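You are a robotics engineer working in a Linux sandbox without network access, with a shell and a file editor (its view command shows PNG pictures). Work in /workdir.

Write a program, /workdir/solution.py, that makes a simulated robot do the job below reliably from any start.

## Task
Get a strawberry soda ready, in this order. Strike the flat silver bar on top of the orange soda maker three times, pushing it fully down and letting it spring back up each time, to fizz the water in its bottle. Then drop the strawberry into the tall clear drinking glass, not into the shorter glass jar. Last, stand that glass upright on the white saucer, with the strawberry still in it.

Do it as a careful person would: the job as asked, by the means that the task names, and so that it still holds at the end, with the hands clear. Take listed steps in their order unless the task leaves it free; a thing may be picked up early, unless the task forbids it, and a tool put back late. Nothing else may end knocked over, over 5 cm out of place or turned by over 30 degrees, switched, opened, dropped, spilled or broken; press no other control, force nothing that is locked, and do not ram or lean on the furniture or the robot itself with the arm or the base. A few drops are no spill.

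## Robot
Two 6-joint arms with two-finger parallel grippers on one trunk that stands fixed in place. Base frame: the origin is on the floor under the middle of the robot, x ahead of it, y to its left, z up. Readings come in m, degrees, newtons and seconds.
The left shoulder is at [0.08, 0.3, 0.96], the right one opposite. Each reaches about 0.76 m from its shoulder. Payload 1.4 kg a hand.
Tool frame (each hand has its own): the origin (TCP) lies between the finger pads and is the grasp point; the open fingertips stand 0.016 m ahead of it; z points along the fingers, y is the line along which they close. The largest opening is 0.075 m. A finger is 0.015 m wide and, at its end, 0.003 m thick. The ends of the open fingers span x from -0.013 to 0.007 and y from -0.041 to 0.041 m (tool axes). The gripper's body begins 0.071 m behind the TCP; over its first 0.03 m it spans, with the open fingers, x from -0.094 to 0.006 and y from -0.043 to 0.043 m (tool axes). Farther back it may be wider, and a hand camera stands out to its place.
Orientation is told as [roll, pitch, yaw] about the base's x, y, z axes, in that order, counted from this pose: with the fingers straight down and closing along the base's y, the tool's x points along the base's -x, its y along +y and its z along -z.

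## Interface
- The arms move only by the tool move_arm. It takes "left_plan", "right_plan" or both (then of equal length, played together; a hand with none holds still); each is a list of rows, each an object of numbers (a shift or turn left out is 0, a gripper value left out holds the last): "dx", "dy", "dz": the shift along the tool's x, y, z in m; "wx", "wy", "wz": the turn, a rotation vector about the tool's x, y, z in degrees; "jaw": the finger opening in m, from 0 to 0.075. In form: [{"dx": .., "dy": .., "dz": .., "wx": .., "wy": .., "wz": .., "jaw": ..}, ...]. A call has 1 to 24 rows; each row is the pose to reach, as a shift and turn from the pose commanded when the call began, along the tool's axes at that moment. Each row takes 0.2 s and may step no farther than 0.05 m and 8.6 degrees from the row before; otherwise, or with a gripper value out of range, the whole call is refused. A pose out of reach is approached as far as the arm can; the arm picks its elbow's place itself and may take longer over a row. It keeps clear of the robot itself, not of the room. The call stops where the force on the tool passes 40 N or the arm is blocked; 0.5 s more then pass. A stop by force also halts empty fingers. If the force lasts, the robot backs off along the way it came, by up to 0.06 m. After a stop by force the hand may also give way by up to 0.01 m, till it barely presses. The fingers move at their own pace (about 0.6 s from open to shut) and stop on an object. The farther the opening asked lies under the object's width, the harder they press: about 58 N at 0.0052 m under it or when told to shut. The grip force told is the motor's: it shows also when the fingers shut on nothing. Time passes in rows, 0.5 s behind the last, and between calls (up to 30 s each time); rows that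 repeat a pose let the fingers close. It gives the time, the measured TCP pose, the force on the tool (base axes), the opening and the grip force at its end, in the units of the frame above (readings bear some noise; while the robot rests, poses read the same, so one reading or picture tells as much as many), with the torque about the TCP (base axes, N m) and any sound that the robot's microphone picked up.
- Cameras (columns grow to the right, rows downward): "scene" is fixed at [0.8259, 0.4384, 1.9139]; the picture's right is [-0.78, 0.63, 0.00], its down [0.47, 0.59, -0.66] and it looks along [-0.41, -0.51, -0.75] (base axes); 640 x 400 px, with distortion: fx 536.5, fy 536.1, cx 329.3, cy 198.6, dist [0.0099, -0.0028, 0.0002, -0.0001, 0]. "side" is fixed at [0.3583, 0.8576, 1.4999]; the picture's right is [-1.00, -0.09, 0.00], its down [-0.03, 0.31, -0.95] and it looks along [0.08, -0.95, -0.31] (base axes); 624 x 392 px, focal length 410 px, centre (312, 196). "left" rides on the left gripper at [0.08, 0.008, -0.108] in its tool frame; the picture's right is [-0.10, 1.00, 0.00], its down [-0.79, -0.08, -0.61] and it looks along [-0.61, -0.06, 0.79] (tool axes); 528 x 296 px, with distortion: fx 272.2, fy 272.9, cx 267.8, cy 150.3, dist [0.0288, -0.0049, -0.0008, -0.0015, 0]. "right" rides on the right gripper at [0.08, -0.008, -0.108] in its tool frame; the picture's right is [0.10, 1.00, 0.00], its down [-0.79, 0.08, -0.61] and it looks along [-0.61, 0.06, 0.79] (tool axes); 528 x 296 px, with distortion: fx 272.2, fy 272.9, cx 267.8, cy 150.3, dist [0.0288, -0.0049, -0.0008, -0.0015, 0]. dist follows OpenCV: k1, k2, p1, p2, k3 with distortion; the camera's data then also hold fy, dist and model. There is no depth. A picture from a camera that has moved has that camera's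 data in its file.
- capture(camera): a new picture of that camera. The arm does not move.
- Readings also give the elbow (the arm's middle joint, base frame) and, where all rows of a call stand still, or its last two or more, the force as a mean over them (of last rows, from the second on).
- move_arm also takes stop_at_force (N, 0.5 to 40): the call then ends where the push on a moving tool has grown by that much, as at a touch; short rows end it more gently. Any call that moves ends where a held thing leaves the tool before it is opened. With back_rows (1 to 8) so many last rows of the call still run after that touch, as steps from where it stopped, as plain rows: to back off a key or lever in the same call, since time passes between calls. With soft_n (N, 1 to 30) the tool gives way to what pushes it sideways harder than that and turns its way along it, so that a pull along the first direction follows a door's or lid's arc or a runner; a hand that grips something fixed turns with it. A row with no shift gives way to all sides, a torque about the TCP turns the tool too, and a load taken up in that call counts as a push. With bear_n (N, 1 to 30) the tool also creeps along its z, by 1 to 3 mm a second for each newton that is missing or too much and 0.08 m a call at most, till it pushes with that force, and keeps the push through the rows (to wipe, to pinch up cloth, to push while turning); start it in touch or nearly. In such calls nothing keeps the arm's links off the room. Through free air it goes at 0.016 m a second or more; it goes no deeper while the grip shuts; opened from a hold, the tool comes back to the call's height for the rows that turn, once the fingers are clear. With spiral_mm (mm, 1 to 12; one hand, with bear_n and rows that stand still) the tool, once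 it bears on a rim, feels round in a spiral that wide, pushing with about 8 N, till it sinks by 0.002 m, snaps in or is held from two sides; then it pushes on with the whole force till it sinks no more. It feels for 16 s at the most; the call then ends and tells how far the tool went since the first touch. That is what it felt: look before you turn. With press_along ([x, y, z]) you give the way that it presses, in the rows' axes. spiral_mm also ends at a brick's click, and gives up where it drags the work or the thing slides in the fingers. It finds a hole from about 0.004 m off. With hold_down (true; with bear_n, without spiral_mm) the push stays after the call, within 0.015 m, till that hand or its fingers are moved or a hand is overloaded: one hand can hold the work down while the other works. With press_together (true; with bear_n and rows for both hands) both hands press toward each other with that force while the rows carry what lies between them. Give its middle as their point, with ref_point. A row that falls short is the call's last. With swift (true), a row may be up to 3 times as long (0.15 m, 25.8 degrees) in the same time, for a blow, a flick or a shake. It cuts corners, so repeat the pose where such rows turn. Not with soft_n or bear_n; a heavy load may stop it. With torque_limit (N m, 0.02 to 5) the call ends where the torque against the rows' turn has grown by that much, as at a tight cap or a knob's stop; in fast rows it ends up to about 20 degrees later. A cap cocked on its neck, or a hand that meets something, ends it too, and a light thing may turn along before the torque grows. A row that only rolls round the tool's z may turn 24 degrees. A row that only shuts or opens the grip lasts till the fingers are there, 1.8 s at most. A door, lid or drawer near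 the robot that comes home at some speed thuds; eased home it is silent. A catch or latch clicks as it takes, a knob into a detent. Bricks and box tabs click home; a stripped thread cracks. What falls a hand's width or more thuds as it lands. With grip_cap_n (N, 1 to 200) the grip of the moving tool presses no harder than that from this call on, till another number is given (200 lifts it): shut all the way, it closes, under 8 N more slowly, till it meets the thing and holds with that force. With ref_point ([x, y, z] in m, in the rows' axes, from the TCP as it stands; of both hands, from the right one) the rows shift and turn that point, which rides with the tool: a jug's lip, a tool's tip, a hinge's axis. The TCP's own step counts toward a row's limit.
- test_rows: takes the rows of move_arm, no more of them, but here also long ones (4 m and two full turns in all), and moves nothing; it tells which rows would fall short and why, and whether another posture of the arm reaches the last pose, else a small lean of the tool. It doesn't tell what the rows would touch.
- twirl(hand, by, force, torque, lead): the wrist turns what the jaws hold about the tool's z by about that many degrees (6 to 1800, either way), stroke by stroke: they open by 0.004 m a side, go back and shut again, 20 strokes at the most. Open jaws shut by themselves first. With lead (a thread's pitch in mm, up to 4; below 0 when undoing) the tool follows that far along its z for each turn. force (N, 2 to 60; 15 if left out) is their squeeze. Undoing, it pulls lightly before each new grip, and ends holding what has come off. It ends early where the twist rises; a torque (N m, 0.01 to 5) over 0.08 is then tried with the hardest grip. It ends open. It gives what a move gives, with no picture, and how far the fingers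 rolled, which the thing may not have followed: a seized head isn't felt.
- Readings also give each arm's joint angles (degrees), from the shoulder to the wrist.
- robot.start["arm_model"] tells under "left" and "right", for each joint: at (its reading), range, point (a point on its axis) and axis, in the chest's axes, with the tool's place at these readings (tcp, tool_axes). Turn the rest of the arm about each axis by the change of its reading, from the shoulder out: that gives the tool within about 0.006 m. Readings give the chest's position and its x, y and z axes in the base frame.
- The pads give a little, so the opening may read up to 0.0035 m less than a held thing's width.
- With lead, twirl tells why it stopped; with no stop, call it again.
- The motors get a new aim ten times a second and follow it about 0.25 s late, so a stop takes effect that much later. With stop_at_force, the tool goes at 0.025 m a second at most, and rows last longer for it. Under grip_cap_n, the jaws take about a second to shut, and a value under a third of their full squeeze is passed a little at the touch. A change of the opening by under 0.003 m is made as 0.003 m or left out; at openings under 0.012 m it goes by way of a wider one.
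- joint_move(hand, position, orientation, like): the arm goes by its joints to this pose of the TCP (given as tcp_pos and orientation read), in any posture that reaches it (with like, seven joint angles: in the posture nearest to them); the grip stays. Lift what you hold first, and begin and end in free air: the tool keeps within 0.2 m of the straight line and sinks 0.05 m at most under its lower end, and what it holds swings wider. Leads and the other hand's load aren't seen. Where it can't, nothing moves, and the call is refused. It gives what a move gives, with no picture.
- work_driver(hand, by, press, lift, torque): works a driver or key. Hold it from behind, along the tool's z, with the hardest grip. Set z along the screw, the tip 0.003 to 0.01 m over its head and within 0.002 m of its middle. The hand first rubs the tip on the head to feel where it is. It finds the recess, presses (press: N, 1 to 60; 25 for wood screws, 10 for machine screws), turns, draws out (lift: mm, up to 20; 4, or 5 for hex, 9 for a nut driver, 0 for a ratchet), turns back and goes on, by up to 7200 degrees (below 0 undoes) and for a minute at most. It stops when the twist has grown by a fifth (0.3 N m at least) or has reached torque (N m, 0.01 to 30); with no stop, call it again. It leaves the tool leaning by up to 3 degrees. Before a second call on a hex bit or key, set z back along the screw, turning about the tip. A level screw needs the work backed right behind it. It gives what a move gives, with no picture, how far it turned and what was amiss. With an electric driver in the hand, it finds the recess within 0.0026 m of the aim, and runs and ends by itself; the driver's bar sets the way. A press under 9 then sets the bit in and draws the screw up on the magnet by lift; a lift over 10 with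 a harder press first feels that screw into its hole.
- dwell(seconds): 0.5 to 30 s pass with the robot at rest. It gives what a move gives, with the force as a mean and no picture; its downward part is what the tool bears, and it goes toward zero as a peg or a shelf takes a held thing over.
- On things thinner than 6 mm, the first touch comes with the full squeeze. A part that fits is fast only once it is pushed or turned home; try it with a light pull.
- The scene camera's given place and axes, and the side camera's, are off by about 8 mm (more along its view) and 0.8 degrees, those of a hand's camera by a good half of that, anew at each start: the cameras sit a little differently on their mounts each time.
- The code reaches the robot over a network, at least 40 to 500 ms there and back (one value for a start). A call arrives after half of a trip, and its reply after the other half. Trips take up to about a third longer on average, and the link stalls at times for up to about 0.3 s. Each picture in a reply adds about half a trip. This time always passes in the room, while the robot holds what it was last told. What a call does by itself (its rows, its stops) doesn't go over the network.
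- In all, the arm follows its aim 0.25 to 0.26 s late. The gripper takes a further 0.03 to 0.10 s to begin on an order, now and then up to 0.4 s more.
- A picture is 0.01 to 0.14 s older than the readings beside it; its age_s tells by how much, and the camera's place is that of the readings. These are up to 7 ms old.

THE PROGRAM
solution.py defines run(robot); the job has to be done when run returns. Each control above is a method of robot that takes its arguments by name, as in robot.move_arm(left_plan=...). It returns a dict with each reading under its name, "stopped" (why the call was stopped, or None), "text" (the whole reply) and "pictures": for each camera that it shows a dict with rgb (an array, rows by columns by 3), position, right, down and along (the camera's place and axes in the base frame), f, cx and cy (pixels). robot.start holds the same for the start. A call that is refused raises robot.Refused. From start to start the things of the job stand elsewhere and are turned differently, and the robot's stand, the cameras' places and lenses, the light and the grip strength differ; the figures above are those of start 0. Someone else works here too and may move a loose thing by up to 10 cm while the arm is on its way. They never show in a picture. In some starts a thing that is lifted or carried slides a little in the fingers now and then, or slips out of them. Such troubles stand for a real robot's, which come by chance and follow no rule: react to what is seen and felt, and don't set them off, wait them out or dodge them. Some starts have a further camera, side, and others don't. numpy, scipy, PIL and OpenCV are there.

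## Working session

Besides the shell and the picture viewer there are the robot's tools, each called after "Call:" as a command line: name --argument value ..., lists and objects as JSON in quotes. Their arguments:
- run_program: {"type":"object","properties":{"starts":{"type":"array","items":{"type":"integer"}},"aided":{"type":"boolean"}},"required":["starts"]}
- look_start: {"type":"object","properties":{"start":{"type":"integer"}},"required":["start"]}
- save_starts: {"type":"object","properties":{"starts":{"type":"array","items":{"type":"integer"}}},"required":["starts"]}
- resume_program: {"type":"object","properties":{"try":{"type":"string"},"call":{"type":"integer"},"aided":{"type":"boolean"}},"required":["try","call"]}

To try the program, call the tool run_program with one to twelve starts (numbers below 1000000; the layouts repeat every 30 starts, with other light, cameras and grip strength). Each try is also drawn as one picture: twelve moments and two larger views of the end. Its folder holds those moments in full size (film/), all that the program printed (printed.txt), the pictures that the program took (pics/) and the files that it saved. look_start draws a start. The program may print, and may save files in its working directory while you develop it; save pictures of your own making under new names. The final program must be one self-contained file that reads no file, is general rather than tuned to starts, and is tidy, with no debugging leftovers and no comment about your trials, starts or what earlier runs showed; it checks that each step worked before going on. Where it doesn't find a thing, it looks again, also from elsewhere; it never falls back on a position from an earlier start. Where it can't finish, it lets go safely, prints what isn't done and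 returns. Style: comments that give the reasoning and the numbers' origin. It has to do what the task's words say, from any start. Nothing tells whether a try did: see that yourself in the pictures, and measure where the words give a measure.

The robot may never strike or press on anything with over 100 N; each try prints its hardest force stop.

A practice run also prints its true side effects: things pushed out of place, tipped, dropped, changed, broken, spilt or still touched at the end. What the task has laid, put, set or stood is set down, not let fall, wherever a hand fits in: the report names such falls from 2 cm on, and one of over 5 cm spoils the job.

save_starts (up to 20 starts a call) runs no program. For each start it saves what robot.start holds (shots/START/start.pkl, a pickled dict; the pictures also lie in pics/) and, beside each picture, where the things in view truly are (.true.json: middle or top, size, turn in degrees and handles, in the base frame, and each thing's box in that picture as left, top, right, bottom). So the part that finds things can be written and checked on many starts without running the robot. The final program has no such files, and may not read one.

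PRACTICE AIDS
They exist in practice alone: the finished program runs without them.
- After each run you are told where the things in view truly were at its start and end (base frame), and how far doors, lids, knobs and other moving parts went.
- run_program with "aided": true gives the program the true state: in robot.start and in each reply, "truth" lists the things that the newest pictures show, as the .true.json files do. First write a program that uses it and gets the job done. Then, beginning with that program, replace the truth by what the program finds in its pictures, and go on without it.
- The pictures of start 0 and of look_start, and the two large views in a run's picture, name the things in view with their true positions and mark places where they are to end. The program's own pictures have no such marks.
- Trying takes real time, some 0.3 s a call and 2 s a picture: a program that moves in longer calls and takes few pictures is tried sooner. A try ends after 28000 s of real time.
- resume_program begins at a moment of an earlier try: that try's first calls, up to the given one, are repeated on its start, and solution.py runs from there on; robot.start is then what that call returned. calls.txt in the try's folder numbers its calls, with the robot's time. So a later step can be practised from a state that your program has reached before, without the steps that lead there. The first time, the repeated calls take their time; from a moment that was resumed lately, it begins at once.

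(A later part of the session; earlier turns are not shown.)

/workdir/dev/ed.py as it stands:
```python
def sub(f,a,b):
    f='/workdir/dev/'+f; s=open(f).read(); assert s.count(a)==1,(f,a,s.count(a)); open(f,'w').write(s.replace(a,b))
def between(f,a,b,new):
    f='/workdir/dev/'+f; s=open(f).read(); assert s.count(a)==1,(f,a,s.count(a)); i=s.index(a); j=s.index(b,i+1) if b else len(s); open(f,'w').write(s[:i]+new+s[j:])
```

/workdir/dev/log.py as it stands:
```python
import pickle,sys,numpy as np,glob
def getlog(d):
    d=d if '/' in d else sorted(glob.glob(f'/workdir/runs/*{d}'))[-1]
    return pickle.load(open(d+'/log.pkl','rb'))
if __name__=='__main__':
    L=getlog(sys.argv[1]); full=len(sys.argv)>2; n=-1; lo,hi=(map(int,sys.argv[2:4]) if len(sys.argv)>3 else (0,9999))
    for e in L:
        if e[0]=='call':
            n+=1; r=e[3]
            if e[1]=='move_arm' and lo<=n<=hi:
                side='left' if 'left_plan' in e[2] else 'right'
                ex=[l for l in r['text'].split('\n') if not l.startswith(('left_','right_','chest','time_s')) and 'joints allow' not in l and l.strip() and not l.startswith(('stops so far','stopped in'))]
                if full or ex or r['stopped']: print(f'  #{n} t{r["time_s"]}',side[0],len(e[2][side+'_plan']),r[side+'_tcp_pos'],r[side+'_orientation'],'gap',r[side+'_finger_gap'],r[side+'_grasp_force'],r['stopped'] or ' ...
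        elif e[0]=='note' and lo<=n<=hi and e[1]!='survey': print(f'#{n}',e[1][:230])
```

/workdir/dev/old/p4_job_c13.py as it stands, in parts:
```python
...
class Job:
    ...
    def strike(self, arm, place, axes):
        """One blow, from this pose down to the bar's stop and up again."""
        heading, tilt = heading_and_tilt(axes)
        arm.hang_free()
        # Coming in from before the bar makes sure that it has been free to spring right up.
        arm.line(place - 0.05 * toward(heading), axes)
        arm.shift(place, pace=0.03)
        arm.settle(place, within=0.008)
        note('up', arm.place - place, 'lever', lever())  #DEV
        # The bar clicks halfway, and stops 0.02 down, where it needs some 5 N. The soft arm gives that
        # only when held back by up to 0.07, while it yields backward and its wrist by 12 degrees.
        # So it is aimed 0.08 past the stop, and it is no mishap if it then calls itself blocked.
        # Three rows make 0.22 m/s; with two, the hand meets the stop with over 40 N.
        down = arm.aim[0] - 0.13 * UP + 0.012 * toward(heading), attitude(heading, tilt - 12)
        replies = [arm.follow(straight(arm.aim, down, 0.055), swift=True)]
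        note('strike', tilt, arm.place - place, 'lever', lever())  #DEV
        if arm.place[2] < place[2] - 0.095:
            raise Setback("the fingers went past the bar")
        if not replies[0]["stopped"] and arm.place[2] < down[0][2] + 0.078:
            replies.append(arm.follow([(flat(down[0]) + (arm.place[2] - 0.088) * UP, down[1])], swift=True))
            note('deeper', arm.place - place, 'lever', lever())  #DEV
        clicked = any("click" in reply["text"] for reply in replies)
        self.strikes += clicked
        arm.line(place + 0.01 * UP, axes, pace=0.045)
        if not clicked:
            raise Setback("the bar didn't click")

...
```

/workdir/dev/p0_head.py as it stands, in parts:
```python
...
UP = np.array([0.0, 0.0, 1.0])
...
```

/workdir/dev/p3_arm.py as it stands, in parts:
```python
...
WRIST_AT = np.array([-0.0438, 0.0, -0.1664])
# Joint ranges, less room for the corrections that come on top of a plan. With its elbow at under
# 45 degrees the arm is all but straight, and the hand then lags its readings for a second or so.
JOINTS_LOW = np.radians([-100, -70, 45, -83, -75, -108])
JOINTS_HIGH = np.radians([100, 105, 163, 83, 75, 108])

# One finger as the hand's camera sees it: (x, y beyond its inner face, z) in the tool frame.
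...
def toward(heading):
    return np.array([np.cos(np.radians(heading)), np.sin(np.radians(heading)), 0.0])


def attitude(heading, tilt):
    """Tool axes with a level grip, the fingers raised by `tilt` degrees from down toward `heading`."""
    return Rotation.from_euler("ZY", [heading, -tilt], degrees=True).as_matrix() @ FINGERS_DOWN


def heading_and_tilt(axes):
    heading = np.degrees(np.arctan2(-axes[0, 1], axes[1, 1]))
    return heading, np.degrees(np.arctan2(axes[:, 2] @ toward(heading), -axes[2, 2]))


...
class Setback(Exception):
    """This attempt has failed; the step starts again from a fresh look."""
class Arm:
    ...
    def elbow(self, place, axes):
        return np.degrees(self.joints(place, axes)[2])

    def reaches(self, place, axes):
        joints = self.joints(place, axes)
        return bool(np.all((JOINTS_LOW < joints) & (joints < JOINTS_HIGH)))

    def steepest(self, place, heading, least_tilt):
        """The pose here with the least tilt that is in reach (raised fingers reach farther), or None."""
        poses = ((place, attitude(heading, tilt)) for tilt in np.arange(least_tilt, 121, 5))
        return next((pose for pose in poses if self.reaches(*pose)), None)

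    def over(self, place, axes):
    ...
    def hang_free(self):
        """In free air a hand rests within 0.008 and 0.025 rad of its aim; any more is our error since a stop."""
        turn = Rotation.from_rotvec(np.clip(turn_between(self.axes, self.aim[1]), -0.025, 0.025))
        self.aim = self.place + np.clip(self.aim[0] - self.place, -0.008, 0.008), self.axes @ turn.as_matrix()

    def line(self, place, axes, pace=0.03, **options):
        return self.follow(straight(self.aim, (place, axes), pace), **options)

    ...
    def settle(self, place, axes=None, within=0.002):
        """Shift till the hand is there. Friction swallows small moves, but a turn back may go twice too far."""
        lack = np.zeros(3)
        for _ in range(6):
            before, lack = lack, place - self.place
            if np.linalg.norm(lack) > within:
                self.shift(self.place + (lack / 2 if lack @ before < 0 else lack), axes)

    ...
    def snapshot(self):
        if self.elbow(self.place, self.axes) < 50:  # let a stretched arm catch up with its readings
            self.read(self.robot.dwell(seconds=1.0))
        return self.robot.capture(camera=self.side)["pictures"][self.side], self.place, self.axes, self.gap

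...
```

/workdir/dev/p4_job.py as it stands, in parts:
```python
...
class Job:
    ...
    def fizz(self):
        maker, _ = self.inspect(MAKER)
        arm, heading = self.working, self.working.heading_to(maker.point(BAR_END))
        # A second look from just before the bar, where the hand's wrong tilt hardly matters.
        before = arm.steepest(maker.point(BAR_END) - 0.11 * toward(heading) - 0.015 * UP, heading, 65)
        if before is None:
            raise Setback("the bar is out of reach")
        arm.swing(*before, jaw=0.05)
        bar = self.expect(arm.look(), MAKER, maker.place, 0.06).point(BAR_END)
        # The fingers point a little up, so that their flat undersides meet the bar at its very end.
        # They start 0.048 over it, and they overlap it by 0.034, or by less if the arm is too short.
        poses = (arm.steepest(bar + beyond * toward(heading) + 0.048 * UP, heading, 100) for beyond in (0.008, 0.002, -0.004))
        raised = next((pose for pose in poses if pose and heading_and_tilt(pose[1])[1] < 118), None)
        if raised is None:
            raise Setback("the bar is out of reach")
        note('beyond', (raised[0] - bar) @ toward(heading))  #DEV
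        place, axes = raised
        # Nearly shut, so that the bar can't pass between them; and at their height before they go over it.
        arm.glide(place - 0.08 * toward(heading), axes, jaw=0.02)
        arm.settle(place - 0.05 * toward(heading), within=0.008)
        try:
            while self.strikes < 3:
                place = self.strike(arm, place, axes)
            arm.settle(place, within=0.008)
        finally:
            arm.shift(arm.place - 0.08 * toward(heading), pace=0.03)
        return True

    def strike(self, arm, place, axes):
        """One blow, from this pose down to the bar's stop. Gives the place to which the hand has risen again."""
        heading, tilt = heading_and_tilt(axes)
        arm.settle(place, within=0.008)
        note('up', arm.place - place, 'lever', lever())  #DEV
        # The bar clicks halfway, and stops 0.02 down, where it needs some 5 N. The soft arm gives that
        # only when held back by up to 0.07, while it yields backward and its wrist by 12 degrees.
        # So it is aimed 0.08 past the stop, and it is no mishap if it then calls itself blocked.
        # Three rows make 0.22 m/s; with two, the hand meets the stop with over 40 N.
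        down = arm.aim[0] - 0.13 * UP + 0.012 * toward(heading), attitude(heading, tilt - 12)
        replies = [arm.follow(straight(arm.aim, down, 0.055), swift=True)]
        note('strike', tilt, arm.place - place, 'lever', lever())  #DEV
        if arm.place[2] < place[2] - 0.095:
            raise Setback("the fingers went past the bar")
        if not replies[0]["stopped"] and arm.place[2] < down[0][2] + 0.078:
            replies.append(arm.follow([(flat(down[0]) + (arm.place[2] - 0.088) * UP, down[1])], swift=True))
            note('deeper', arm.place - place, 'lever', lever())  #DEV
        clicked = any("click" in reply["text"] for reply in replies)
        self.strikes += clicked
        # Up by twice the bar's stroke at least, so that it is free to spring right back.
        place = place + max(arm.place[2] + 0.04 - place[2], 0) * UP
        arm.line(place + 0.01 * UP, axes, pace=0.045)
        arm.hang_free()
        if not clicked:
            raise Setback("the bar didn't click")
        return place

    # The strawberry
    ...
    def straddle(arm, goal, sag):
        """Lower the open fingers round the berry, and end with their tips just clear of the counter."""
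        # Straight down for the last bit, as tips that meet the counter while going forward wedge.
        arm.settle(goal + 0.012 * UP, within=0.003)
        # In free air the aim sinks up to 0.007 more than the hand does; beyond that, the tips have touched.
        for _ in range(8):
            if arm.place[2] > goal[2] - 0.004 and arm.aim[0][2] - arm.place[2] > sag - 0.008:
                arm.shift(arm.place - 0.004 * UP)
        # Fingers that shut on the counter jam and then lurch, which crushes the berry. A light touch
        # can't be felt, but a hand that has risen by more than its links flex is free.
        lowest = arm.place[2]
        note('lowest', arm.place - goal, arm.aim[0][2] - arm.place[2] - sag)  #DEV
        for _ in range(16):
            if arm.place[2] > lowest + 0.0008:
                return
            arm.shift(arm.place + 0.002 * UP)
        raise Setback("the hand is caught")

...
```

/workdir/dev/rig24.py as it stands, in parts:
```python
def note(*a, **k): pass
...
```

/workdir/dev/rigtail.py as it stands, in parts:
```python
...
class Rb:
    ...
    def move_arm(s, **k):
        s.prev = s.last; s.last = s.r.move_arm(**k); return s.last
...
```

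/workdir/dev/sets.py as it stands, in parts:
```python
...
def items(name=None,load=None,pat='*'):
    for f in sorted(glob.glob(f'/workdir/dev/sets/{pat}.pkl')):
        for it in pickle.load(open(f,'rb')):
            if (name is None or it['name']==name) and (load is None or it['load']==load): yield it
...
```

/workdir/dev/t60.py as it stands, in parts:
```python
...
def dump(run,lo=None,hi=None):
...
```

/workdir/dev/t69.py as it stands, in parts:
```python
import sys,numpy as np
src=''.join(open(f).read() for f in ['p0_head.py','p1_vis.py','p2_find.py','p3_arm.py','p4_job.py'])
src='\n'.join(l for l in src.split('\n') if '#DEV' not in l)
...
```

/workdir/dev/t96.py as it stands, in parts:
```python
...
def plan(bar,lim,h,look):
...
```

```bash
cd /workdir/dev && python3 - <<'E'
from ed import *
sub('p3_arm.py','''# Joint ranges, less room for the corrections that come on top of a plan. With its elbow at under
# 45 degrees the arm is all but straight, and the hand then lags its readings for a second or so.
JOINTS_LOW = np.radians([-100, -70, 45, -83, -75, -108])
JOINTS_HIGH = np.radians([100, 105, 163, 83, 75, 108])
''','''# Joint ranges, less room for the corrections that come on top of a plan.
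JOINTS_LOW = np.radians([-100, -70, 35, -83, -75, -108])
JOINTS_HIGH = np.radians([100, 105, 163, 83, 75, 108])
STRETCHED = 45  # with its elbow at less, the arm is all but straight, and the hand lags its readings by a second
''')
sub('p3_arm.py','''        return next((pose for pose in poses if self.reaches(*pose)), None)
''','''        return next((pose for pose in poses if self.reaches(*pose) and self.elbow(*pose) > STRETCHED), None)
''')
sub('p3_arm.py','''        if self.elbow(self.place, self.axes) < 50:  # let a stretched arm catch up with its readings
''','''        if self.elbow(self.place, self.axes) < STRETCHED + 5:
''')
between('p4_job.py','''        # They start 0.048 over it, and they overlap''','''        # Nearly shut, so that''','''        # They start 0.048 over it and overlap it by 0.034; for more reach they point higher and overlap less.
        for beyond, tilt in (*itertools.product([0.008], (100, 105, 110, 115)), (0.002, 115), (-0.004, 115), (-0.004, 120)):
            place, axes = bar + beyond * toward(heading) + 0.048 * UP, attitude(heading, tilt)
            if arm.elbow(place, axes) > STRETCHED:
                break
        note('beyond', beyond, tilt)  #DEV
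''')
sub('p4_job.py','''                place = self.strike(arm, place, axes)
            arm.settle(place, within=0.008)
''','''                self.strike(arm, place, axes)
''')
sub('p4_job.py','''        arm.settle(place - 0.05 * toward(heading), within=0.008)
        try:
''','''        arm.settle(place - 0.05 * toward(heading), within=0.008)
        try:
            arm.settle(place, within=0.008)
''')
sub('p4_job.py','''        """One blow, from this pose down to the bar's stop. Gives the place to which the hand has risen again."""
        heading, tilt = heading_and_tilt(axes)
        arm.settle(place, within=0.008)
''','''        """One blow, from this pose down to the bar's stop and up again."""
        heading, tilt = heading_and_tilt(axes)
''')
sub('p4_job.py','''        # Up by twice the bar's stroke at least, so that it is free to spring right back.
        place = place + max(arm.place[2] + 0.04 - place[2], 0) * UP
        arm.line(place + 0.01 * UP, axes, pace=0.045)
        arm.hang_free()
        if not clicked:
            raise Setback("the bar didn't click")
        return place
''','''        # Back at the height at which they came in, the fingers leave the bar free to spring right up.
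        arm.line(place + 0.01 * UP, axes, pace=0.045)
        arm.hang_free()
        arm.settle(place, within=0.008)
        if not clicked:
            raise Setback("the bar didn't click")
''')
sub('p4_job.py','''        # In free air the aim sinks up to 0.007 more than the hand does; beyond that, the tips have touched.
        for _ in range(8):
            if arm.place[2] > goal[2] - 0.004 and arm.aim[0][2] - arm.place[2] > sag - 0.008:''','''        # In free air the aim sinks up to 0.009 more than the hand does; well beyond that, the tips have touched.
        for _ in range(9):
            if arm.place[2] > goal[2] - 0.004 and arm.aim[0][2] - arm.place[2] > sag - 0.011:''')
E
sed -n '/def fizz/,/# The strawberry/p' p4_job.py; python3 log.py 108_start36 128 263 | grep -v "^  #" | cut -c1-170 | grep -v "lower\|watch"; python3 log.py 108_start66 128 210 | grep -v "^  #" | cut -c1-170 | grep -v "lower"
```

```text
    def fizz(self):
        maker, _ = self.inspect(MAKER)
        arm, heading = self.working, self.working.heading_to(maker.point(BAR_END))
        # A second look from just before the bar, where the hand's wrong tilt hardly matters.
        before = arm.steepest(maker.point(BAR_END) - 0.11 * toward(heading) - 0.015 * UP, heading, 65)
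        if before is None:
            raise Setback("the bar is out of reach")
        arm.swing(*before, jaw=0.05)
        bar = self.expect(arm.look(), MAKER, maker.place, 0.06).point(BAR_END)
        # The fingers point a little up, so that their flat undersides meet the bar at its very end.
        # They start 0.048 over it and overlap it by 0.034; for more reach they point higher and overlap less.
        for beyond, tilt in (*itertools.product([0.008], (100, 105, 110, 115)), (0.002, 115), (-0.004, 115), (-0.004, 120)):
            place, axes = bar + beyond * toward(heading) + 0.048 * UP, attitude(heading, tilt)
            if arm.elbow(place, axes) > STRETCHED:
                break
        note('beyond', beyond, tilt)  #DEV
        # Nearly shut, so that the bar can't pass between them; and at their height before they go over it.
        arm.glide(place - 0.08 * toward(heading), axes, jaw=0.02)
        arm.settle(place - 0.05 * toward(heading), within=0.008)
        try:
            arm.settle(place, within=0.008)
            while self.strikes < 3:
                self.strike(arm, place, axes)
        finally:
            arm.shift(arm.place - 0.08 * toward(heading), pace=0.03)
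        return True

    def strike(self, arm, place, axes):
        """One blow, from this pose down to the bar's stop and up again."""
        heading, tilt = heading_and_tilt(axes)
        note('up', arm.place - place, 'lever', lever())  #DEV
        # The bar clicks halfway, and stops 0.02 down, where it needs some 5 N. The soft arm gives that
        # only when held back by up to 0.07, while it yields backward and its wrist by 12 degrees.
        # So it is aimed 0.08 past the stop, and it is no mishap if it then calls itself blocked.
        # Three rows make 0.22 m/s; with two, the hand meets the stop with over 40 N.
        down = arm.aim[0] - 0.13 * UP + 0.012 * toward(heading), attitude(heading, tilt - 12)
        replies = [arm.follow(straight(arm.aim, down, 0.055), swift=True)]
        note('strike', tilt, arm.place - place, 'lever', lever())  #DEV
        if arm.place[2] < place[2] - 0.095:
            raise Setback("the fingers went past the bar")
        if not replies[0]["stopped"] and arm.place[2] < down[0][2] + 0.078:
            replies.append(arm.follow([(flat(down[0]) + (arm.place[2] - 0.088) * UP, down[1])], swift=True))
            note('deeper', arm.place - place, 'lever', lever())  #DEV
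        clicked = any("click" in reply["text"] for reply in replies)
        self.strikes += clicked
        # Back at the height at which they came in, the fingers leave the bar free to spring right up.
        arm.line(place + 0.01 * UP, axes, pace=0.045)
        arm.hang_free()
        arm.settle(place, within=0.008)
        if not clicked:
            raise Setback("the bar didn't click")

    # The strawberry
#129 glass [[[0.5530, 0.1070, 0.8650], 0.6000, 1.0000], [[0.5660, 0.0800, 0.8930], 0.2300, 0.7800]] true [0.55, 0.098, 0.945]
#134 glass [[[0.5480, 0.1060, 0.8690], 0.4900, 1.0000], [[0.5480, 0.1060, 0.8690], 0.4800, 1.0000]] true [0.55, 0.098, 0.945]
#140 glass [[[0.5480, 0.1050, 0.8700], 0.4500, 1.0000], [[0.5350, 0.1170, 0.8770], 0.3300, 0.8100]] true [0.55, 0.098, 0.945]
#142 glass gap 0.0651
#169 saucer [[[0.4950, 0.3930, 0.8680], 0.5200, 0.7500], [[0.4950, 0.3930, 0.8680], 0.5100, 0.7300]] true [0.492, 0.396, 0.902]
#174 glass [[[0.4880, 0.4000, 0.8870], 0.6000, 0.9200], [[0.4860, 0.3990, 0.8870], 0.5900, 0.9200]] true [0.499, 0.402, 0.95]
#174 in glass? 0.0070 0.7082
#174 saucer [[[0.4740, 0.3930, 0.8740], 0.6500, 1.0000], [[0.4800, 0.3950, 0.8670], 0.5700, 0.9600]] true [0.492, 0.396, 0.902]
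#174 on saucer? 0.0161
#176 saucer [[[0.4750, 0.3940, 0.8720], 0.6500, 1.0000], [[0.4750, 0.3940, 0.8720], 0.6500, 1.0000]] true [0.492, 0.396, 0.902]
#179 saucer [[[0.4900, 0.3960, 0.8600], 0.6900, 0.8800], [[0.4900, 0.3960, 0.8600], 0.6900, 0.8800]] true [0.492, 0.396, 0.902]
#182 glass [[[0.4880, 0.4000, 0.8840], 0.6100, 0.9300], [[0.5600, 0.3980, 0.8460], 0.3300, 0.8500]] true [0.499, 0.402, 0.95]
#185 glass [[[0.4960, 0.3990, 0.8690], 0.5900, 0.9600], [[0.4990, 0.3990, 0.8700], 0.6100, 0.9600]] true [0.499, 0.402, 0.95]
#192 glass [[[0.4970, 0.3990, 0.8740], 0.6200, 0.9800], [[0.4940, 0.3990, 0.8920], 0.4300, 0.9400]] true [0.499, 0.402, 0.95]
#195 glass [[[0.4970, 0.3980, 0.8750], 0.5800, 0.9800], [[0.5130, 0.4000, 0.8580], 0.5000, 1.0000]] true [0.499, 0.402, 0.95]
#197 glass gap 0.0628
#213 saucer [[[0.4950, 0.3910, 0.8690], 0.5500, 0.7900], [[0.4950, 0.3910, 0.8680], 0.5300, 0.7700]] true [0.492, 0.396, 0.902]
#218 glass [[[0.4870, 0.4010, 0.8860], 0.6000, 0.9300], [[0.4870, 0.4010, 0.8860], 0.6000, 0.9300]] true [0.497, 0.403, 0.95]
#218 in glass? 0.0069 0.7268
#218 saucer [[[0.4750, 0.3940, 0.8730], 0.6600, 1.0000], [[0.4770, 0.3950, 0.8700], 0.6200, 0.9600]] true [0.492, 0.396, 0.902]
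#218 on saucer? 0.0144
#220 saucer [[[0.4740, 0.3940, 0.8730], 0.6700, 1.0000], [[0.4760, 0.3940, 0.8710], 0.6600, 1.0000]] true [0.492, 0.396, 0.902]
#223 saucer [[[0.4890, 0.3950, 0.8610], 0.7100, 0.8800], [[0.4870, 0.3940, 0.8610], 0.7000, 0.8800]] true [0.492, 0.396, 0.902]
#226 glass [[[0.4870, 0.4020, 0.8870], 0.6100, 0.9300], [[0.4870, 0.4020, 0.8870], 0.6100, 0.9300]] true [0.497, 0.403, 0.95]
#229 glass [[[0.4920, 0.4000, 0.8700], 0.6000, 0.9700], [[0.6160, 0.4040, 0.8880], 0.4300, 0.9800]] true [0.497, 0.403, 0.95]
#231 glass [[[0.4970, 0.4000, 0.8740], 0.5800, 1.0000], [[0.4910, 0.3990, 0.8920], 0.4200, 0.9400]] true [0.497, 0.403, 0.95]
#238 glass [[[0.4950, 0.3990, 0.8750], 0.5800, 0.9800], [[0.4940, 0.3960, 0.8950], 0.3900, 0.8300]] true [0.497, 0.403, 0.95]
#240 glass gap 0.0628
#256 saucer [[[0.4950, 0.3910, 0.8680], 0.4600, 0.7300], [[0.5370, 0.3700, 0.8570], 0.4700, 0.8500]] true [0.492, 0.396, 0.902]
#261 glass [[[0.4860, 0.4010, 0.8870], 0.6100, 0.9300], [[0.5590, 0.4010, 0.8440], 0.2800, 0.8500]] true [0.495, 0.402, 0.95]
#261 in glass? 0.0065 0.7303
#261 saucer [[[0.4750, 0.3940, 0.8720], 0.6900, 1.0000], [[0.4760, 0.3940, 0.8720], 0.6800, 1.0000]] true [0.492, 0.396, 0.902]
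#261 on saucer? 0.0123
#129 glass gap 0.0642
#130 watch 0.0000 [0.0552, 0.0, 0.0323] 0.0642
#133 watch -0.0033 [0.0579, -0.0, 0.0342] 0.0651
#140 watch -0.0432 [0.0944, 0.0, 0.0572] 0.0666
#140 SETBACK the glass has slid in the fingers
#141 watch -0.0000 [0.0944, 0.0, 0.0572] 0.0666
#146 watch 0.0012 [0.0934, 0.0, 0.0564] 0.0663
#149 watch 0.0039 [0.0902, 0.0001, 0.0542] 0.0663
#161 glass [[[0.4870, 0.1210, 0.8780], 0.6600, 1.0000], [[0.4860, 0.1210, 0.8790], 0.6600, 1.0000]] true [0.494, 0.101, 0.945]
#161 in glass? 0.0131 0.7381
#163 saucer [[[0.4780, 0.3960, 0.8720], 0.6200, 1.0000], [[0.4770, 0.3950, 0.8730], 0.6200, 1.0000]] true [0.492, 0.396, 0.902]
#166 saucer [[[0.4890, 0.3960, 0.8620], 0.5600, 0.8800], [[0.4900, 0.3960, 0.8620], 0.5500, 0.8500]] true [0.492, 0.396, 0.902]
#169 glass [[[0.4870, 0.1180, 0.8780], 0.6400, 1.0000], [[0.4860, 0.1180, 0.8780], 0.6400, 1.0000]] true [0.494, 0.101, 0.945]
#172 glass [[[0.4940, 0.1120, 0.8670], 0.6600, 1.0000], [[0.4590, -0.0130, 0.8990], 0.2300, 0.5400]] true [0.494, 0.101, 0.945]
#175 glass [[[0.4920, 0.1110, 0.8690], 0.5900, 1.0000], [[0.4870, -0.0410, 0.8800], 0.2400, 0.5400]] true [0.494, 0.101, 0.945]
#177 glass [[[0.4930, 0.1110, 0.8710], 0.5800, 1.0000], [[0.4930, -0.0420, 0.8820], 0.2400, 0.5500]] true [0.494, 0.101, 0.945]
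#179 glass gap 0.0636
#180 watch 0.0000 [0.055, 0.0, 0.029] 0.0636
#183 watch 0.0000 [0.055, -0.0, 0.029] 0.0636
#186 watch -0.0014 [0.0561, -0.0, 0.0298] 0.0636
#188 watch -0.0023 [0.058, -0.0, 0.0312] 0.0636
#190 watch 0.0008 [0.0574, -0.0, 0.0307] 0.0636
#192 watch -0.0010 [0.0582, -0.0, 0.0313] 0.0636
#194 watch 0.0014 [0.0571, -0.0, 0.0305] 0.0636
#203 saucer [[[0.4930, 0.3940, 0.8700], 0.3800, 0.6700], [[0.4920, 0.3930, 0.8690], 0.3700, 0.6500]] true [0.492, 0.396, 0.902]
#208 glass [[[0.4880, 0.4010, 0.8920], 0.5600, 0.9400], [[0.5550, 0.4000, 0.8640], 0.2600, 0.8600]] true [0.495, 0.402, 0.95]
#208 in glass? 0.0044 0.7562
#208 saucer [[[0.4780, 0.3950, 0.8740], 0.5100, 0.8500], [[0.5480, 0.3790, 0.9020], 0.2200, 0.8100]] true [0.492, 0.396, 0.902]
#208 on saucer? 0.0119
```

```bash
cd /workdir/dev && python3 log.py 095_start38 86 96 | cut -c1-200; grep -n "^9[0-3]\|^ *9[0-3]" ../runs/095_start38/calls.txt | cut -c1-260; for r in 103 104 105 106 107; do echo "== $r"; ls -d ../runs/${r}_*; head -c 900 ../runs/${r}_*/printed.txt; done; cat > rig25.py <<'E'
MODE = 'A'
def run(robot):
    side = 'right'; T = [robot.start['time_s']]
    def mv(rows, **k):
        r = robot.move_arm(**{side+'_plan': rows}, **k)
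        print(rows, k, round(r['time_s'] - T[0], 1), r[side+'_finger_gap'], r[side+'_grasp_force'], r['stopped'] or '')
        T[0] = r['time_s']
        return r
    if MODE == 'A': mv([{'jaw': 0.0255}], grip_cap_n=200)
    if MODE == 'B': mv([{'jaw': 0.0255}], grip_cap_n=5)
    if MODE == 'C': mv([{'jaw': 0.0}], grip_cap_n=5)
    if MODE == 'D': mv([{'jaw': 0.0255}], grip_cap_n=1)
    if MODE == 'E': mv([{'jaw': 0.032}], grip_cap_n=5)
    r = robot.dwell(seconds=0.5); print(r[side+'_finger_gap'], r[side+'_grasp_force'])
E
cp rig25.py ../solution.py
```

```text
  #86 t134.1 r 1 [0.4437, 0.0612, 0.9136] [0.2, -24.9, 44.5] gap 0.049 0.2  
#86 lowest [0.0001, 0.0003, -0.004] -0.0004
  #87 t134.9 r 1 [0.4436, 0.0611, 0.9137] [0.2, -24.9, 44.5] gap 0.049 0.0  
  #88 t135.7 r 1 [0.4436, 0.0611, 0.9137] [0.3, -24.9, 44.5] gap 0.049 0.4  
  #89 t136.5 r 1 [0.4436, 0.061, 0.914] [0.3, -24.9, 44.5] gap 0.049 0.0  
  #90 t137.3 r 1 [0.4436, 0.0609, 0.9142] [0.3, -24.9, 44.5] gap 0.049 0.0  
  #91 t138.2 r 1 [0.4436, 0.0615, 0.915] [0.3, -24.9, 44.6] gap 0.049 0.1  
#91 straddle [0.0, 0.0006, -0.0026]
  #92 t140.9 r 1 [0.4437, 0.0611, 0.9161] [0.2, -24.9, 44.6] gap 0.0253 0.0  
#92 strawberry gap 0.0255 0.0253 0.0000
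  #93 t141.9 r 1 [0.4437, 0.0612, 0.9161] [0.2, -24.9, 44.6] gap 0.0493 0.2  
  #94 t144.1 r 1 [0.4437, 0.0612, 0.9161] [0.2, -24.9, 44.6] gap 0.0243 0.0  
#94 strawberry gap 0.0245 0.0243 0.0000
  #95 t145.1 r 1 [0.4437, 0.0612, 0.916] [0.2, -24.9, 44.6] gap 0.0483 0.0  
  #96 t147.2 r 1 [0.4437, 0.0612, 0.9161] [0.2, -24.9, 44.6] gap 0.0241 0.0  
#96 strawberry gap 0.0235 0.0241 0.0000
90:90 137.3 s move_arm
91:91 138.2 s move_arm
92:92 140.9 s move_arm
93:93 141.9 s move_arm
== 103
../runs/103_start38
140.9 0.0253 [-1.3, -1.1, 0.1] [{'name': 'strawberry', 'centre': [0.449, 0.059, 0.905], 'size': [0.027, 0.027, 0.031], 'yaw': 106.0, 'tilt': 0, 'foot_top_z': [0.89, 0.921]}]
== 104
../runs/104_start38
138.2 [0.4435, 0.0614, 0.9151] [-4.5, -3.6, -1.3] [0.04, -0.03, -0.01]
140.9 [0.4436, 0.0609, 0.9161] 0.0253 0.1 [-1.0, -0.9, 0.1] [0.02, 0.01, 0.01]
['time_s: 140.9', 'stops so far: 3']
== 105
../runs/105_start38
139.0 [0.4436, 0.0613, 0.9182]
141.0 [0.4442, 0.0604, 0.9175] 0.0255 2.9 [-8.5, -7.4, -3.4] [0.08, -0.02, -0.04]
== 106
../runs/106_start38
139.0 [0.4435, 0.0614, 0.9152]
141.2 [0.4446, 0.0619, 0.9165] 0.0248 4.8 [3.2, 3.1, 1.9] [-0.03, 0.1, -0.02]
== 107
../runs/107_start38
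138.2 [0.4436, 0.0614, 0.9177]
140.9 [0.4443, 0.061, 0.9184] 0.0253 0.1 [2.3, 2.4, 1.1] [0.01, 0.05, -0.03]
```

Call:
resume_program --try "095_start38" --call 91 --aided true

```text
start 38: the program ran to its end; ended at 141 s after 2 calls; force stops 0; side effects: berry is still touched; picture: runs/109_start38/film.png
truly, at the start (base frame, m): soda maker lever middle [0.766, 0.17, 1.245], turned to -0.0 degrees (shut 0.0, open 8.0); strawberry middle [0.449, 0.058, 0.905], turned 106.0 degrees; water glass middle [0.548, -0.074, 0.945], turned -32.0 degrees; saucer middle [0.564, 0.209, 0.902], turned 97.0 degrees; berry bowl middle [0.53, -0.55, 0.916], turned 90.0 degrees; utensil drawer middle [0.6, 0.4, 0.748], slid to 0.0 (shut 0.0, open 0.359); spoon drawer middle [0.601, -0.185, 0.748], slid to 0.0 (shut 0.0, open 0.359); scrub brush middle [0.51, 0.59, 0.925], turned 90.0 degrees; ice maker water jug middle [0.709, -0.306, 0.995], turned -90.0 degrees; ice bin middle [0.71, -0.194, 0.965], turned -90.0 degrees
truly, at the end (base frame, m): soda maker lever middle [0.766, 0.17, 1.245], turned to -0.0 degrees (shut 0.0, open 8.0); strawberry middle [0.449, 0.059, 0.909], turned 106.0 degrees; water glass middle [0.548, -0.074, 0.945], turned -32.0 degrees; saucer middle [0.564, 0.209, 0.902], turned 97.0 degrees; soda maker bottle middle [0.73, 0.17, 1.012], turned -90.0 degrees; scrub brush middle [0.51, 0.59, 0.925], turned 90.0 degrees; ice bin middle [0.71, -0.194, 0.965], turned -90.0 degrees; soda maker seal middle [0.73, 0.17, 1.138], slid to -0.0 (shut 0.0, open 0.008); utensil drawer middle [0.6, 0.4, 0.748], slid to 0.0 (shut 0.0, open 0.359); soda maker middle [0.78, 0.17, 1.055], turned -90.0 degrees
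truly, parts that move: soda maker lever turns from 0 (shut) to 8 (open) degrees: -0 at the start, -0 to -0 on the way, -0 at the end; utensil drawer slides from 0 (shut) to 359 (open) mm: 0 at the start, 0 to 0 on the way, 0 at the end; spoon drawer slides from 0 (shut) to 359 (open) mm: 0 at the start, 0 to 0 on the way, 0 at the end; soda maker seal slides from 0 (shut) to 8 (open) mm: -0 at the start, -0 to -0 on the way, -0 at the end
[{'jaw': 0.0255}] {'grip_cap_n': 200} 1.2 0.0245 5.7 
0.0245 6.2
```

```bash
cd /workdir/runs && ls -d 0[6-9]*_start* | awk -F_ '{c[$1]++; n[$1]=$0} END{for(k in c) if(c[k]==1) print n[k]}' | sort | while read d; do echo "== $d $(ls $d | tr '\n' ' ') calls $(wc -l < $d/calls.txt)"; head -c 420 $d/printed.txt; echo; done 2>/dev/null | cut -c1-430 | head -150
```

```text
== 061_start72 calls.txt film film.png pics printed.txt solution.py  calls 95
dict_keys(['stopped', 'every row is in reach', 'pictures'])
Traceback (most recent call last):
  File "solution.py", line 8, in run
    out.append(f"{r['time_s']-t0:.1f}:{r[s+'_finger_gap']*1000:.1f}/{r[
== 063_start50 calls.txt film film.png printed.txt solution.py  calls 216
200 0.024 1.4s 24.6/4.8>24.6/4.7 24.6/5.7>24.6/5.3 24.6/5.4>24.6/5.8 24.6/5.4>24.6/5.5 24.6/5.6>24.6/5.8 24.6/5.6>24.6/5.9 24.6/6.3>24.6/5.9
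5 0.024 2.1s 24.6/5.7>24.6/5.3 24.6/5.6>24.6/5.3 24.6/5.4>24.6/5.4 24.6/5.9>24.6/5.4 25.2/3.1>25.2/3.2 24.0/8.8>24.0/8.2 25.2/2.7>23.6/13.8
200 0.0235 1.0s 24.4/5.7>24.4/6.5 24.4/6.0>24.4/6.4 24.4/6.2>24.4/6.1 24.4/6.3>24.4/6.4 24.4/6.1>24.4/6.1 24.4/5.4>24.4/6.0 24.4/6.4>24.4/6
== 064_start70 calls.txt film film.png printed.txt solution.py  calls 140
(34.7/0.0) 28.6/0.1 (32.5/0.1) 26.7/0.1 (30.7/0.0) 24.1/8.5 > 24.1/8.3
(34.2/0.1) 28.2/0.1 (32.3/0.1) 26.4/0.7 (30.4/0.1) 24.0/9.7 > 24.0/10.2
(34.0/0.0) 28.1/0.0 (31.9/0.0) 26.2/0.1 (30.1/0.1) 25.0/4.0 > 25.0/3.9
(34.9/0.1) 29.0/0.1 (31.9/0.1) 26.2/2.0 (30.1/0.2) 24.9/4.3 > 24.9/3.9
(34.9/0.0) 29.0/0.0 (32.9/0.1) 27.0/0.0 (30.0/0.1) 24.8/5.0 > 24.8/4.5
(34.8/0.1) 28.8/0.1 (32.9/0.1) 26.8/0.0 (29.8/0.1) 24.8/4.6 > 24
== 065_start52 calls.txt film film.png printed.txt solution.py  calls 135
(35.0/0.0) 29.0/0.1 (32.0/0.0) 26.2/1.2 (30.1/0.0) 25.0/4.6 > 25.0/3.7
(34.9/0.1) 28.9/0.1 (32.9/0.0) 26.9/0.1 (29.9/0.1) 24.7/5.5 > 24.7/5.4
(34.7/0.2) 28.7/0.1 (32.8/0.0) 26.6/0.1 (30.7/0.0) 24.2/6.8 > 24.2/7.5
(34.3/0.0) 28.3/0.0 (32.3/0.1) 26.4/0.2 (30.4/0.0) 24.0/8.7 > 24.0/9.0
(34.0/0.0) 28.0/0.0 (32.0/0.0) 26.2/1.0 (30.2/0.1) 25.0/4.6 > 25.0/4.2
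(34.9/0.0) 28.9/0.0 (32.9/0.0) 26.9/0.1 (29.9/0.2) 24.8/4.8 > 24.
== 066_start70 calls.txt film film.png printed.txt solution.py  calls 137
0.024 (48.6) 24.6/5.6 (48.6) 24.6/6.0 (48.6) 24.6/5.6 (48.6) 24.6/5.6 (48.6) 24.6/5.9 (48.6) 24.6/6.0 (48.6) 24.6/5.2 > 24.6/5.4
0.0243 (48.6) 24.4/6.6 (49.3) 24.0/9.6 (49.0) 24.9/4.5 (48.9) 24.8/4.4 (48.8) 24.3/0.1 (49.3) 24.3/0.1 (49.3) 24.3/0.1 > 24.3/0.0
0.0237 (49.3) 23.2/0.0 (49.3) 23.2/0.0 (49.3) 23.2/0.0 (49.3) 23.2/0.0 (49.3) 23.2/0.0 (49.3) 23.2/0.0 (49.3) 23.2/0.1 > 23.2/0.1
['23.2/0.0', '23.2/0.0', '23.2/
== 067_start52 calls.txt film film.png printed.txt solution.py  calls 132
0.024 (50.0) 24.6/3.3 (48.6) 24.4/4.6 (49.4) 24.4/8.1 (49.4) 23.9/0.1 (49.0) 23.9/0.1 (49.0) 23.9/0.2 (49.0) 23.9/0.1 > 23.9/0.0
0.0243 (49.0) 23.9/0.0 (49.0) 23.9/0.0 (49.0) 23.9/0.1 (49.0) 23.9/0.0 (49.0) 23.9/0.1 (49.0) 23.9/0.0 (49.0) 23.9/0.1 > 23.9/0.1
0.0237 (49.0) 23.9/0.0 (49.0) 23.9/0.1 (49.0) 23.9/0.0 (49.0) 23.9/0.2 (49.0) 23.9/0.1 (49.0) 23.9/0.1 (49.0) 23.9/0.0 > 23.9/0.0
['23.9/0.0', '23.9/0.0', '23.9/
== 068_start70 calls.txt film film.png printed.txt solution.py  calls 168
B 32.3/0.0 29.8/0.1 26.8/0.5 23.7/9.4 > 23.7/9.7
A 32.7/0.0 29.7/0.1 26.7/0.0 23.8/8.1 > 23.8/7.9
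B 32.9/0.0 29.8/0.1 26.8/0.0 23.7/9.1 > 23.7/9.3
A 32.7/0.0 29.7/0.0 26.7/0.0 24.1/6.3 > 24.1/7.2
B 32.1/0.0 29.1/0.1 26.2/0.6 24.1/6.3 > 24.1/6.0
A 32.3/0.0 29.3/0.1 26.2/0.2 23.8/8.8 > 23.8/8.6
B 32.9/0.0 29.8/0.0 26.8/0.0 23.8/9.0 > 23.8/9.0
A 32.9/0.1 29.8/0.1 26.8/0.0 24.1/6.4 > 24.1/7.0
B 32.1/0.1 29.1/0.0 26.8/0.1
== 069_start52 calls.txt film film.png printed.txt solution.py  calls 165
B 32.0/0.1 29.8/0.1 26.8/0.0 24.5/5.3 > 24.5/5.4
A 32.5/0.0 29.5/0.1 26.5/0.1 24.0/8.3 > 24.0/8.7
B 32.0/0.2 29.8/0.2 26.8/0.2 24.5/5.5 > 24.5/5.8
A 32.5/0.0 29.5/0.0 26.6/0.2 24.1/9.6 > 24.1/9.3
B 32.2/0.0 29.2/0.1 26.3/1.2 24.5/7.0 > 24.5/7.5
A 32.5/0.0 29.5/0.1 26.6/0.2 24.2/9.0 > 24.2/9.3
B 32.2/0.0 29.9/0.1 26.6/0.2 24.0/0.0 21.0/0.0 > 21.0/0.0
A 33.0/0.0 30.0/0.0 27.0/0.0 24.0/0.0 21.0/0.1 > 21.0/0.1
B 33.0/0.0
== 070_start70 calls.txt film film.png printed.txt solution.py  calls 103
27.3/0.1 26.0/0.0 25.0/0.0 24.0/0.1 > 24.0/0.1
['24.0/0.1', '24.0/0.0', '24.0/0.1']

== 071_start52 calls.txt film film.png printed.txt solution.py  calls 147
27.0/0.1 26.2/1.4 24.2/8.3 > 24.2/7.7
27.2/0.1 26.3/0.6 24.2/6.4 > 24.2/6.6
27.4/0.1 26.4/0.6 24.2/7.8 > 24.2/7.4
27.2/0.1 26.3/0.8 24.2/7.2 > 24.2/7.2
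27.2/0.0 26.3/0.5 24.2/7.5 > 24.2/7.3
27.2/0.0 26.3/0.4 24.2/7.2 > 24.2/7.5
27.2/0.0 26.4/0.4 24.2/7.8 > 24.2/7.7
27.4/0.0 26.2/0.0 25.1/0.0 24.1/0.0 > 24.1/0.0
['24.1/0.1', '24.1/0.1', '24.1/0.1']

== 072_start70 calls.txt film film.png printed.txt solution.py  calls 179
25.3/2.9>25.3/3.1 25.0/3.5>25.0/3.8 24.9/4.5>24.9/4.9 24.8/5.1>24.8/5.4 24.8/5.5>24.8/4.9 24.8/5.0>24.8/5.2 24.8/4.7>24.8/5.2 24.8/5.1>24.8/5.0 24.8/5.3>24.8/5.3 24.8/5.5>24.8/4.9 24.8/5.1>24.8/5.6 24.8/5.3>24.8/5.1 24.8/5.1>24.8/4.9 24.8/5.3>24.8/4.8 24.8/5.4>24.8/4.7 24.8/4.8>24.8/4.8 24.8/5.1>24.8/4.7 25.3/3.0>25.3/3.0 25.6/1.7>25.6/1.8 24.8/5.3>24.8/5.3 24.8/5.0>24.8/5.4 24.8/5.4>24.8/5.5 24.8/4.9>24.8/4.7 24.8/5
== 073_start52 calls.txt film film.png printed.txt solution.py  calls 174
25.4/1.8>25.4/2.6 25.6/1.3>25.6/1.5 25.2/2.9>25.2/2.8 24.8/4.1>24.8/4.0 26.8/0.0>26.8/0.0 25.4/2.0>25.4/2.8 25.0/3.4>25.0/2.9 25.4/2.1>25.4/2.8 25.0/3.5>25.0/4.0 24.8/4.8>24.8/5.0 25.3/2.9>25.3/3.5 25.7/1.9>25.7/2.3 25.3/3.8>25.3/3.8 25.1/4.5>25.1/4.6 25.6/1.8>25.6/2.5 24.7/6.0>24.7/5.9 24.7/6.0>24.7/5.3 24.7/5.7>24.7/5.6 25.3/3.2>25.3/3.4 25.1/4.1>25.1/4.2 25.0/5.5>25.0/5.4 25.4/2.8>25.4/2.5 24.7/5.8>24.7/6.4 24.8/5
== 074_start52 calls.txt film film.png printed.txt solution.py  calls 146
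no order: 25.4/1.8>25.4/2.6>25.4/2.2>25.4/2.2  (24.2/0.1)  (24.2/0.1)  (24.2/0.1)  (25.3/0.0)  (25.4/0.1)  (24.5/0.0)  (26.5/0.0)  (26.5/0.0)  (26.5/0.0)  (24.5/0.1)  (24.5/0.0)  (24.5/0.1)  (26.5/0.1)
gap-1: 25.8/2.2>25.3/0.2>25.3/0.1>25.3/0.1  (24.2/0.1)  (24.2/0.1)  (24.2/0.1)  (25.3/0.1)  (26.5/0.1)  (26.5/0.2)  (26.5/0.1)  (24.5/0.1)  (24.5/0.0)  (24.5/0.0)  (24.5/0.0)  (24.5/0.1)  (26.5/0.0)

== 075_start70 calls.txt film film.png printed.txt solution.py  calls 151
no order: 25.3/2.9>25.3/2.9>25.3/3.1>25.3/2.5  (26.6/0.0)  (24.1/0.1)  (26.6/0.1)  (26.6/0.0)  (26.6/0.0)  (24.3/0.0)  (24.6/0.0)  (23.8/0.1)  (24.8/0.1)  (24.6/0.0)  (25.0/0.0)  (24.9/0.1)  (26.7/0.1)
gap-1: 24.9/2.6>23.8/0.0>23.8/0.1>23.8/0.0  (24.1/0.0)  (24.8/0.1)  (24.6/0.0)  (26.6/0.0)  (24.6/0.0)  (24.1/0.1)  (26.6/0.0)  (26.8/0.1)  (26.6/0.0)  (26.4/0.1)  (24.0/0.0)  (24.8/0.0)  (24.4/0.0)

== 076_start52 calls.txt film film.png printed.txt solution.py  calls 124
25.4/1.8>25.4/2.6>25.4/2.2>25.4/2.2  25.8/2.2>25.8/3.1>25.7/2.1>25.7/1.6  25.1/2.2>25.1/2.3>25.1/1.8>25.1/2.3  24.5/2.6>24.5/2.0>24.5/1.9>24.5/2.1  25.1/3.8>25.1/3.5>25.1/4.0>25.1/3.7  24.5/2.2>24.5/2.4>24.5/2.4>24.5/2.3  (24.6/0.8)  (24.7/0.4)  (26.6/0.1)  (26.6/0.1)  (26.6/0.0)

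== 077_start70 calls.txt film film.png printed.txt solution.py  calls 180
25.3/2.9>25.3/2.9>25.3/3.1>25.3/2.5  24.9/2.6>24.9/3.0>24.9/2.9>24.9/2.7  24.8/3.9>24.8/4.6>24.8/4.4>24.8/5.2  24.8/5.8>24.8/6.1>24.8/5.3>24.8/4.9  24.8/5.7>24.8/5.0>24.8/4.8>24.8/5.2  24.8/5.3>24.8/5.3>24.8/5.6>24.8/5.6  (26.8/0.0)  25.5/2.1>25.5/2.3>25.5/2.3>25.5/2.7  (26.6/0.1)  (26.6/0.1)  24.4/5.1>24.4/5.5>24.4/5.2>24.4/5.0  25.0/4.0>25.0/3.7>25.0/3.0>25.0/3.7  24.9/4.0>24.9/4.1>24.9/4.2>24.9/4.3  25.3/2.7>25.3/
== 079_start38 calls.txt film film.png printed.txt solution.py  calls 88

== 080_start38 calls.txt film film.png printed.txt solution.py  calls 90

== 081_start38 calls.txt film film.png printed.txt solution.py  calls 96
start 135.0 [0.4437, 0.0591, 0.9147] [0.2, -25.4, 44.1] 0.049 0.2 [-5.0, -3.8, -1.1] 
dwell 136.3 [0.4437, 0.0591, 0.9147] [0.2, -25.4, 44.1] 0.049 0.1 [-5.3, -4.2, -1.6] 
close 138.6 [0.4438, 0.0587, 0.9159] [0.1, -25.1, 44.1] 0.0248 4.9 [4.5, 4.2, 1.6] 
open 139.6 [0.4439, 0.0585, 0.9156] [0.1, -25.1, 44.1] 0.049 0.0 [0.0, 0.1, 0.4] 
close 141.9 [0.4441, 0.0581, 0.9147] [0.1, -25.0, 44.1] 0.0269 0.1 [-0.9, 1.1, 0.1
== 082_start38 calls.txt film film.png printed.txt rig.pkl solution.py  calls 488
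closings 200 whole
durations [(2.0, 60), (2.1, 11), (2.2, 76), (2.3, 21), (2.4, 24), (2.5, 6), (2.6, 1), (2.7, 1)]
forces [(0, 33), (1, 17), (2, 69), (3, 48), (4, 12), (5, 20), (6, 1)]
gaps [(24.5, 22), (25.0, 34), (25.5, 99), (26.0, 12), (26.5, 11), (27.0, 22)]
long [(4, [(2.4, 24.7, 5.2, '')]), (5, [(2.4, 24.7, 5.5, '')]), (6, [(2.4, 24.7, 5.2, '')]), (10, [(2.4, 26.7, 0.1, '')]), (56, [(2.4, 25.8, 1.6, '')]), (61,
== 083_start38 calls.txt film film.png printed.txt solution.py  calls 90
rise 0.003 [ 0.6 -0.1  2.7] gap 49.0 0.1
  held [ 0.3 -0.5  1.4] gap 25.5 2.9
  SETBACK the b slipped out of the fingers
   [-0.7  0.1  2.4] gap 25.5 2.6

== 084_start38 calls.txt film film.png printed.txt solution.py  calls 148
(1.8, 29.9, 0.1, '')
0.018 0.0007 42.0>24.8/4.9 42.8>24.7/4.6 42.7>24.7/4.6 42.7>25.2/2.5 42.2>24.5/5.6 42.5>24.7/5.4 42.7>24.7/5.7 42.7>24.7/5.2 42.7>24.7/5.8 42.7>24.8/5.3 42.8>24.8/5.5 42.8>24.8/5.0 42.8>24.8/5.2 42.8>24.8/5.0 42.8>24.8/5.5 42.8>25.3/2.9 42.3>25.3/0.0 42.3>26.4/0.0 42.3>26.4/0.1 42.3>24.1/0.1 42.2>26.2/0.1 42.2>26.2/0.1 42.2>26.2/0.1 42.2>26.2/0.1 times [(1.6, 4), (1.8, 11), (1.9, 3), (2.0, 4), (2
== 085_start38 calls.txt film film.png printed.txt rig.pkl solution.py  calls 509
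22.7 24.3>23.1/0 23.2>23.1/0 23.2>22.4/2 22.6>21.9/3 23.1>23.1/0 22.2>24.1/0 22.2>24.1/0 22.2>24.1/0 22.2>24.1/0 22.2>24.1/0 22.2>24.1/0 22.2>22.4/2 21.6>23.5/0 21.6>23.5/0 21.6>23.5/0 21.6>23.5/0 21.6>23.5/0 21.6>23.5/0 21.6>21.9/2 21.0>23.1/0 21.0>24.1/0 21.0>23.1/0 21.0>23.1/0 21.0>23.1/0 21.2>23.1/0 21.2>23.1/0 21.2>24.1/0 20.2>23.1/0 20.2>22.4/1 20.5>22.8/1 20.7>22.8/1 20.9>23.8/0 20.9>23.0/1 19.8>23.0/0 20.0>22
== 086_start38 calls.txt film film.png pics printed.txt solution.py  calls 93
['stopped', 'text', 'every row is in reach', 'pictures'] None
Traceback (most recent call last):
  File "solution.py", line 13, in run
    out.append(f"{r['time_s']-t0:.1f}:{r[side+'_finger_gap']*1000:.1
== 087_start38 calls.txt film film.png printed.txt rig.pkl solution.py  calls 102
3 steps [(1, 2), (4, 1)] [(2.1, 1), (3.9, 1), (4.0, 1)]
open err [-1.8 -1.5 -0.1  0.8  1. ]
times [(0.8, 1), (0.9, 1), (1.8, 1)] L []
changed [((1.4, 30.9, 0.1, ''), (0.9, 27.0, 0.1, ''), (1.8, 29.9, 0.1, '')), ((1.4, 29.2, 0.1, ''), (0.8, 25.2, 0.0, ''), (1.8, 28.2, 0.0, ''))]
{23.0: (1, np.float64(24.1), np.float64(0.1)), 26.0: (1, np.float64(28.2), np.float64(0.0)), 28.0: (1, np.float64(29.9), np.float64(0.1))}

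== 088_start38 calls.txt film film.png printed.txt solution.py  calls 527
5 1.2 30.9:0.0[0.8] 29.9:0.0[0.8] 29.9:0.0[0.8] 29.9:0.0[0.8]
5 1.7 29.9:0.8[1.5] 31.1:4.1[0.8]>1.0 31.1:1.0[1.4] 30.1:1.0[1.3]
5 2.4 30.1:3.1[1.4] 30.1:3.9[1.3] 31.1:4.1[1.4] 31.1:3.0[1.4]
5 2.9 31.1:4.1[0.8] 30.1:3.9[1.3] 30.1:3.9[1.3] 30.1:3.9[0.8]
5 3.1 31.1:4.1[1.3] 30.1:3.9[1.3] 30.9:3.9[1.4] 29.9:3.9[0.8]
5 3.5 29.9:3.9[1.4] 31.3:4.1[0.8] 31.3:4.1[1.3] 30.3:4.1[1.3]
5 4.1 30.3:4.1[1.0] 30.3:4.1[0.9] 31.3:4.1[1
== 089_start38 calls.txt film film.png printed.txt rig.pkl solution.py  calls 139
5 0.026 25 T [('1.2', 5), ('1.4', 16), ('1.5', 4)] 
  F [(0, 15), (1, 6), (2, 2), (3, 1), (27, 1)] L []
broken [(1.4, 25.7, 0.1, '', 38.6), (1.2, 26.5, 0.0, '', 38.6), (1.4, 24.7, 0.2, '', 37.6), (1.2, 25.7, 0.0, '', 37.6), (1.4, 25.7, 0.2, '', 38.6), (1.4, 26.5, 0.1, '', 39.6), (1.4, 26.5, 0.1, '', 39.6), (1.4, 24.7, 0.1, '', 37.6)]

== 090_start38 calls.txt film film.png printed.txt rig.pkl solution.py  calls 450
120 steps [(2.5, 4), (3.0, 23), (3.5, 43), (4.0, 50)]
open err [-1.4 -0.4  0.   0.5  1.3]
times [(0.8, 35), (0.9, 8), (1.0, 1), (1.3, 50), (1.4, 26)] L []
changed []
```

```bash
cd /workdir/dev && cat > rig26.py <<'E'
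import numpy as np, collections, pickle
CASES = ((200, 0.0260), (200, 0.0255)); N = 90
def run(robot):
    side = min(('left', 'right'), key=lambda s: robot.start[s + '_tcp_pos'][2]); T = [robot.start['time_s']]
    def mv(rows, **k):
        r = robot.move_arm(**{side+'_plan': rows}, **k)
        out = (round(r['time_s'] - T[0], 1), round(r[side+'_finger_gap'] * 1000, 1), r[side+'_grasp_force'])
        T[0] = r['time_s']
        return out
    mv([{'dz': -0.001}]); rng = np.random.default_rng(2); all_ = []
    for cap, order in CASES:
        log = []; empty = 0
        for i in range(N):
            mv([{'jaw': 0.058}], grip_cap_n=200); o = mv([{'jaw': rng.uniform(0.047, 0.051)}])
            s = mv([{'jaw': order}], grip_cap_n=cap); log.append(s + (o[1],))
            empty += s[1] < 25.4 and s[2] < 0.6
            if empty >= 2: break
        print(cap, order, len(log), 'T', sorted(collections.Counter(s[0] for s in log).items()))
        print('  F', sorted(collections.Counter(round(s[2]) for s in log).items()), 'G', sorted(collections.Counter(round(s[1] * 2) / 2 for s in log).items()))
        all_.append(log)
        if empty: print('broken', log[-6:]); break
    pickle.dump(all_, open('rig.pkl', 'wb'))
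    mv([{'jaw': 0.049}])
E
cp rig26.py ../solution.py
```

```text
(no output)
```

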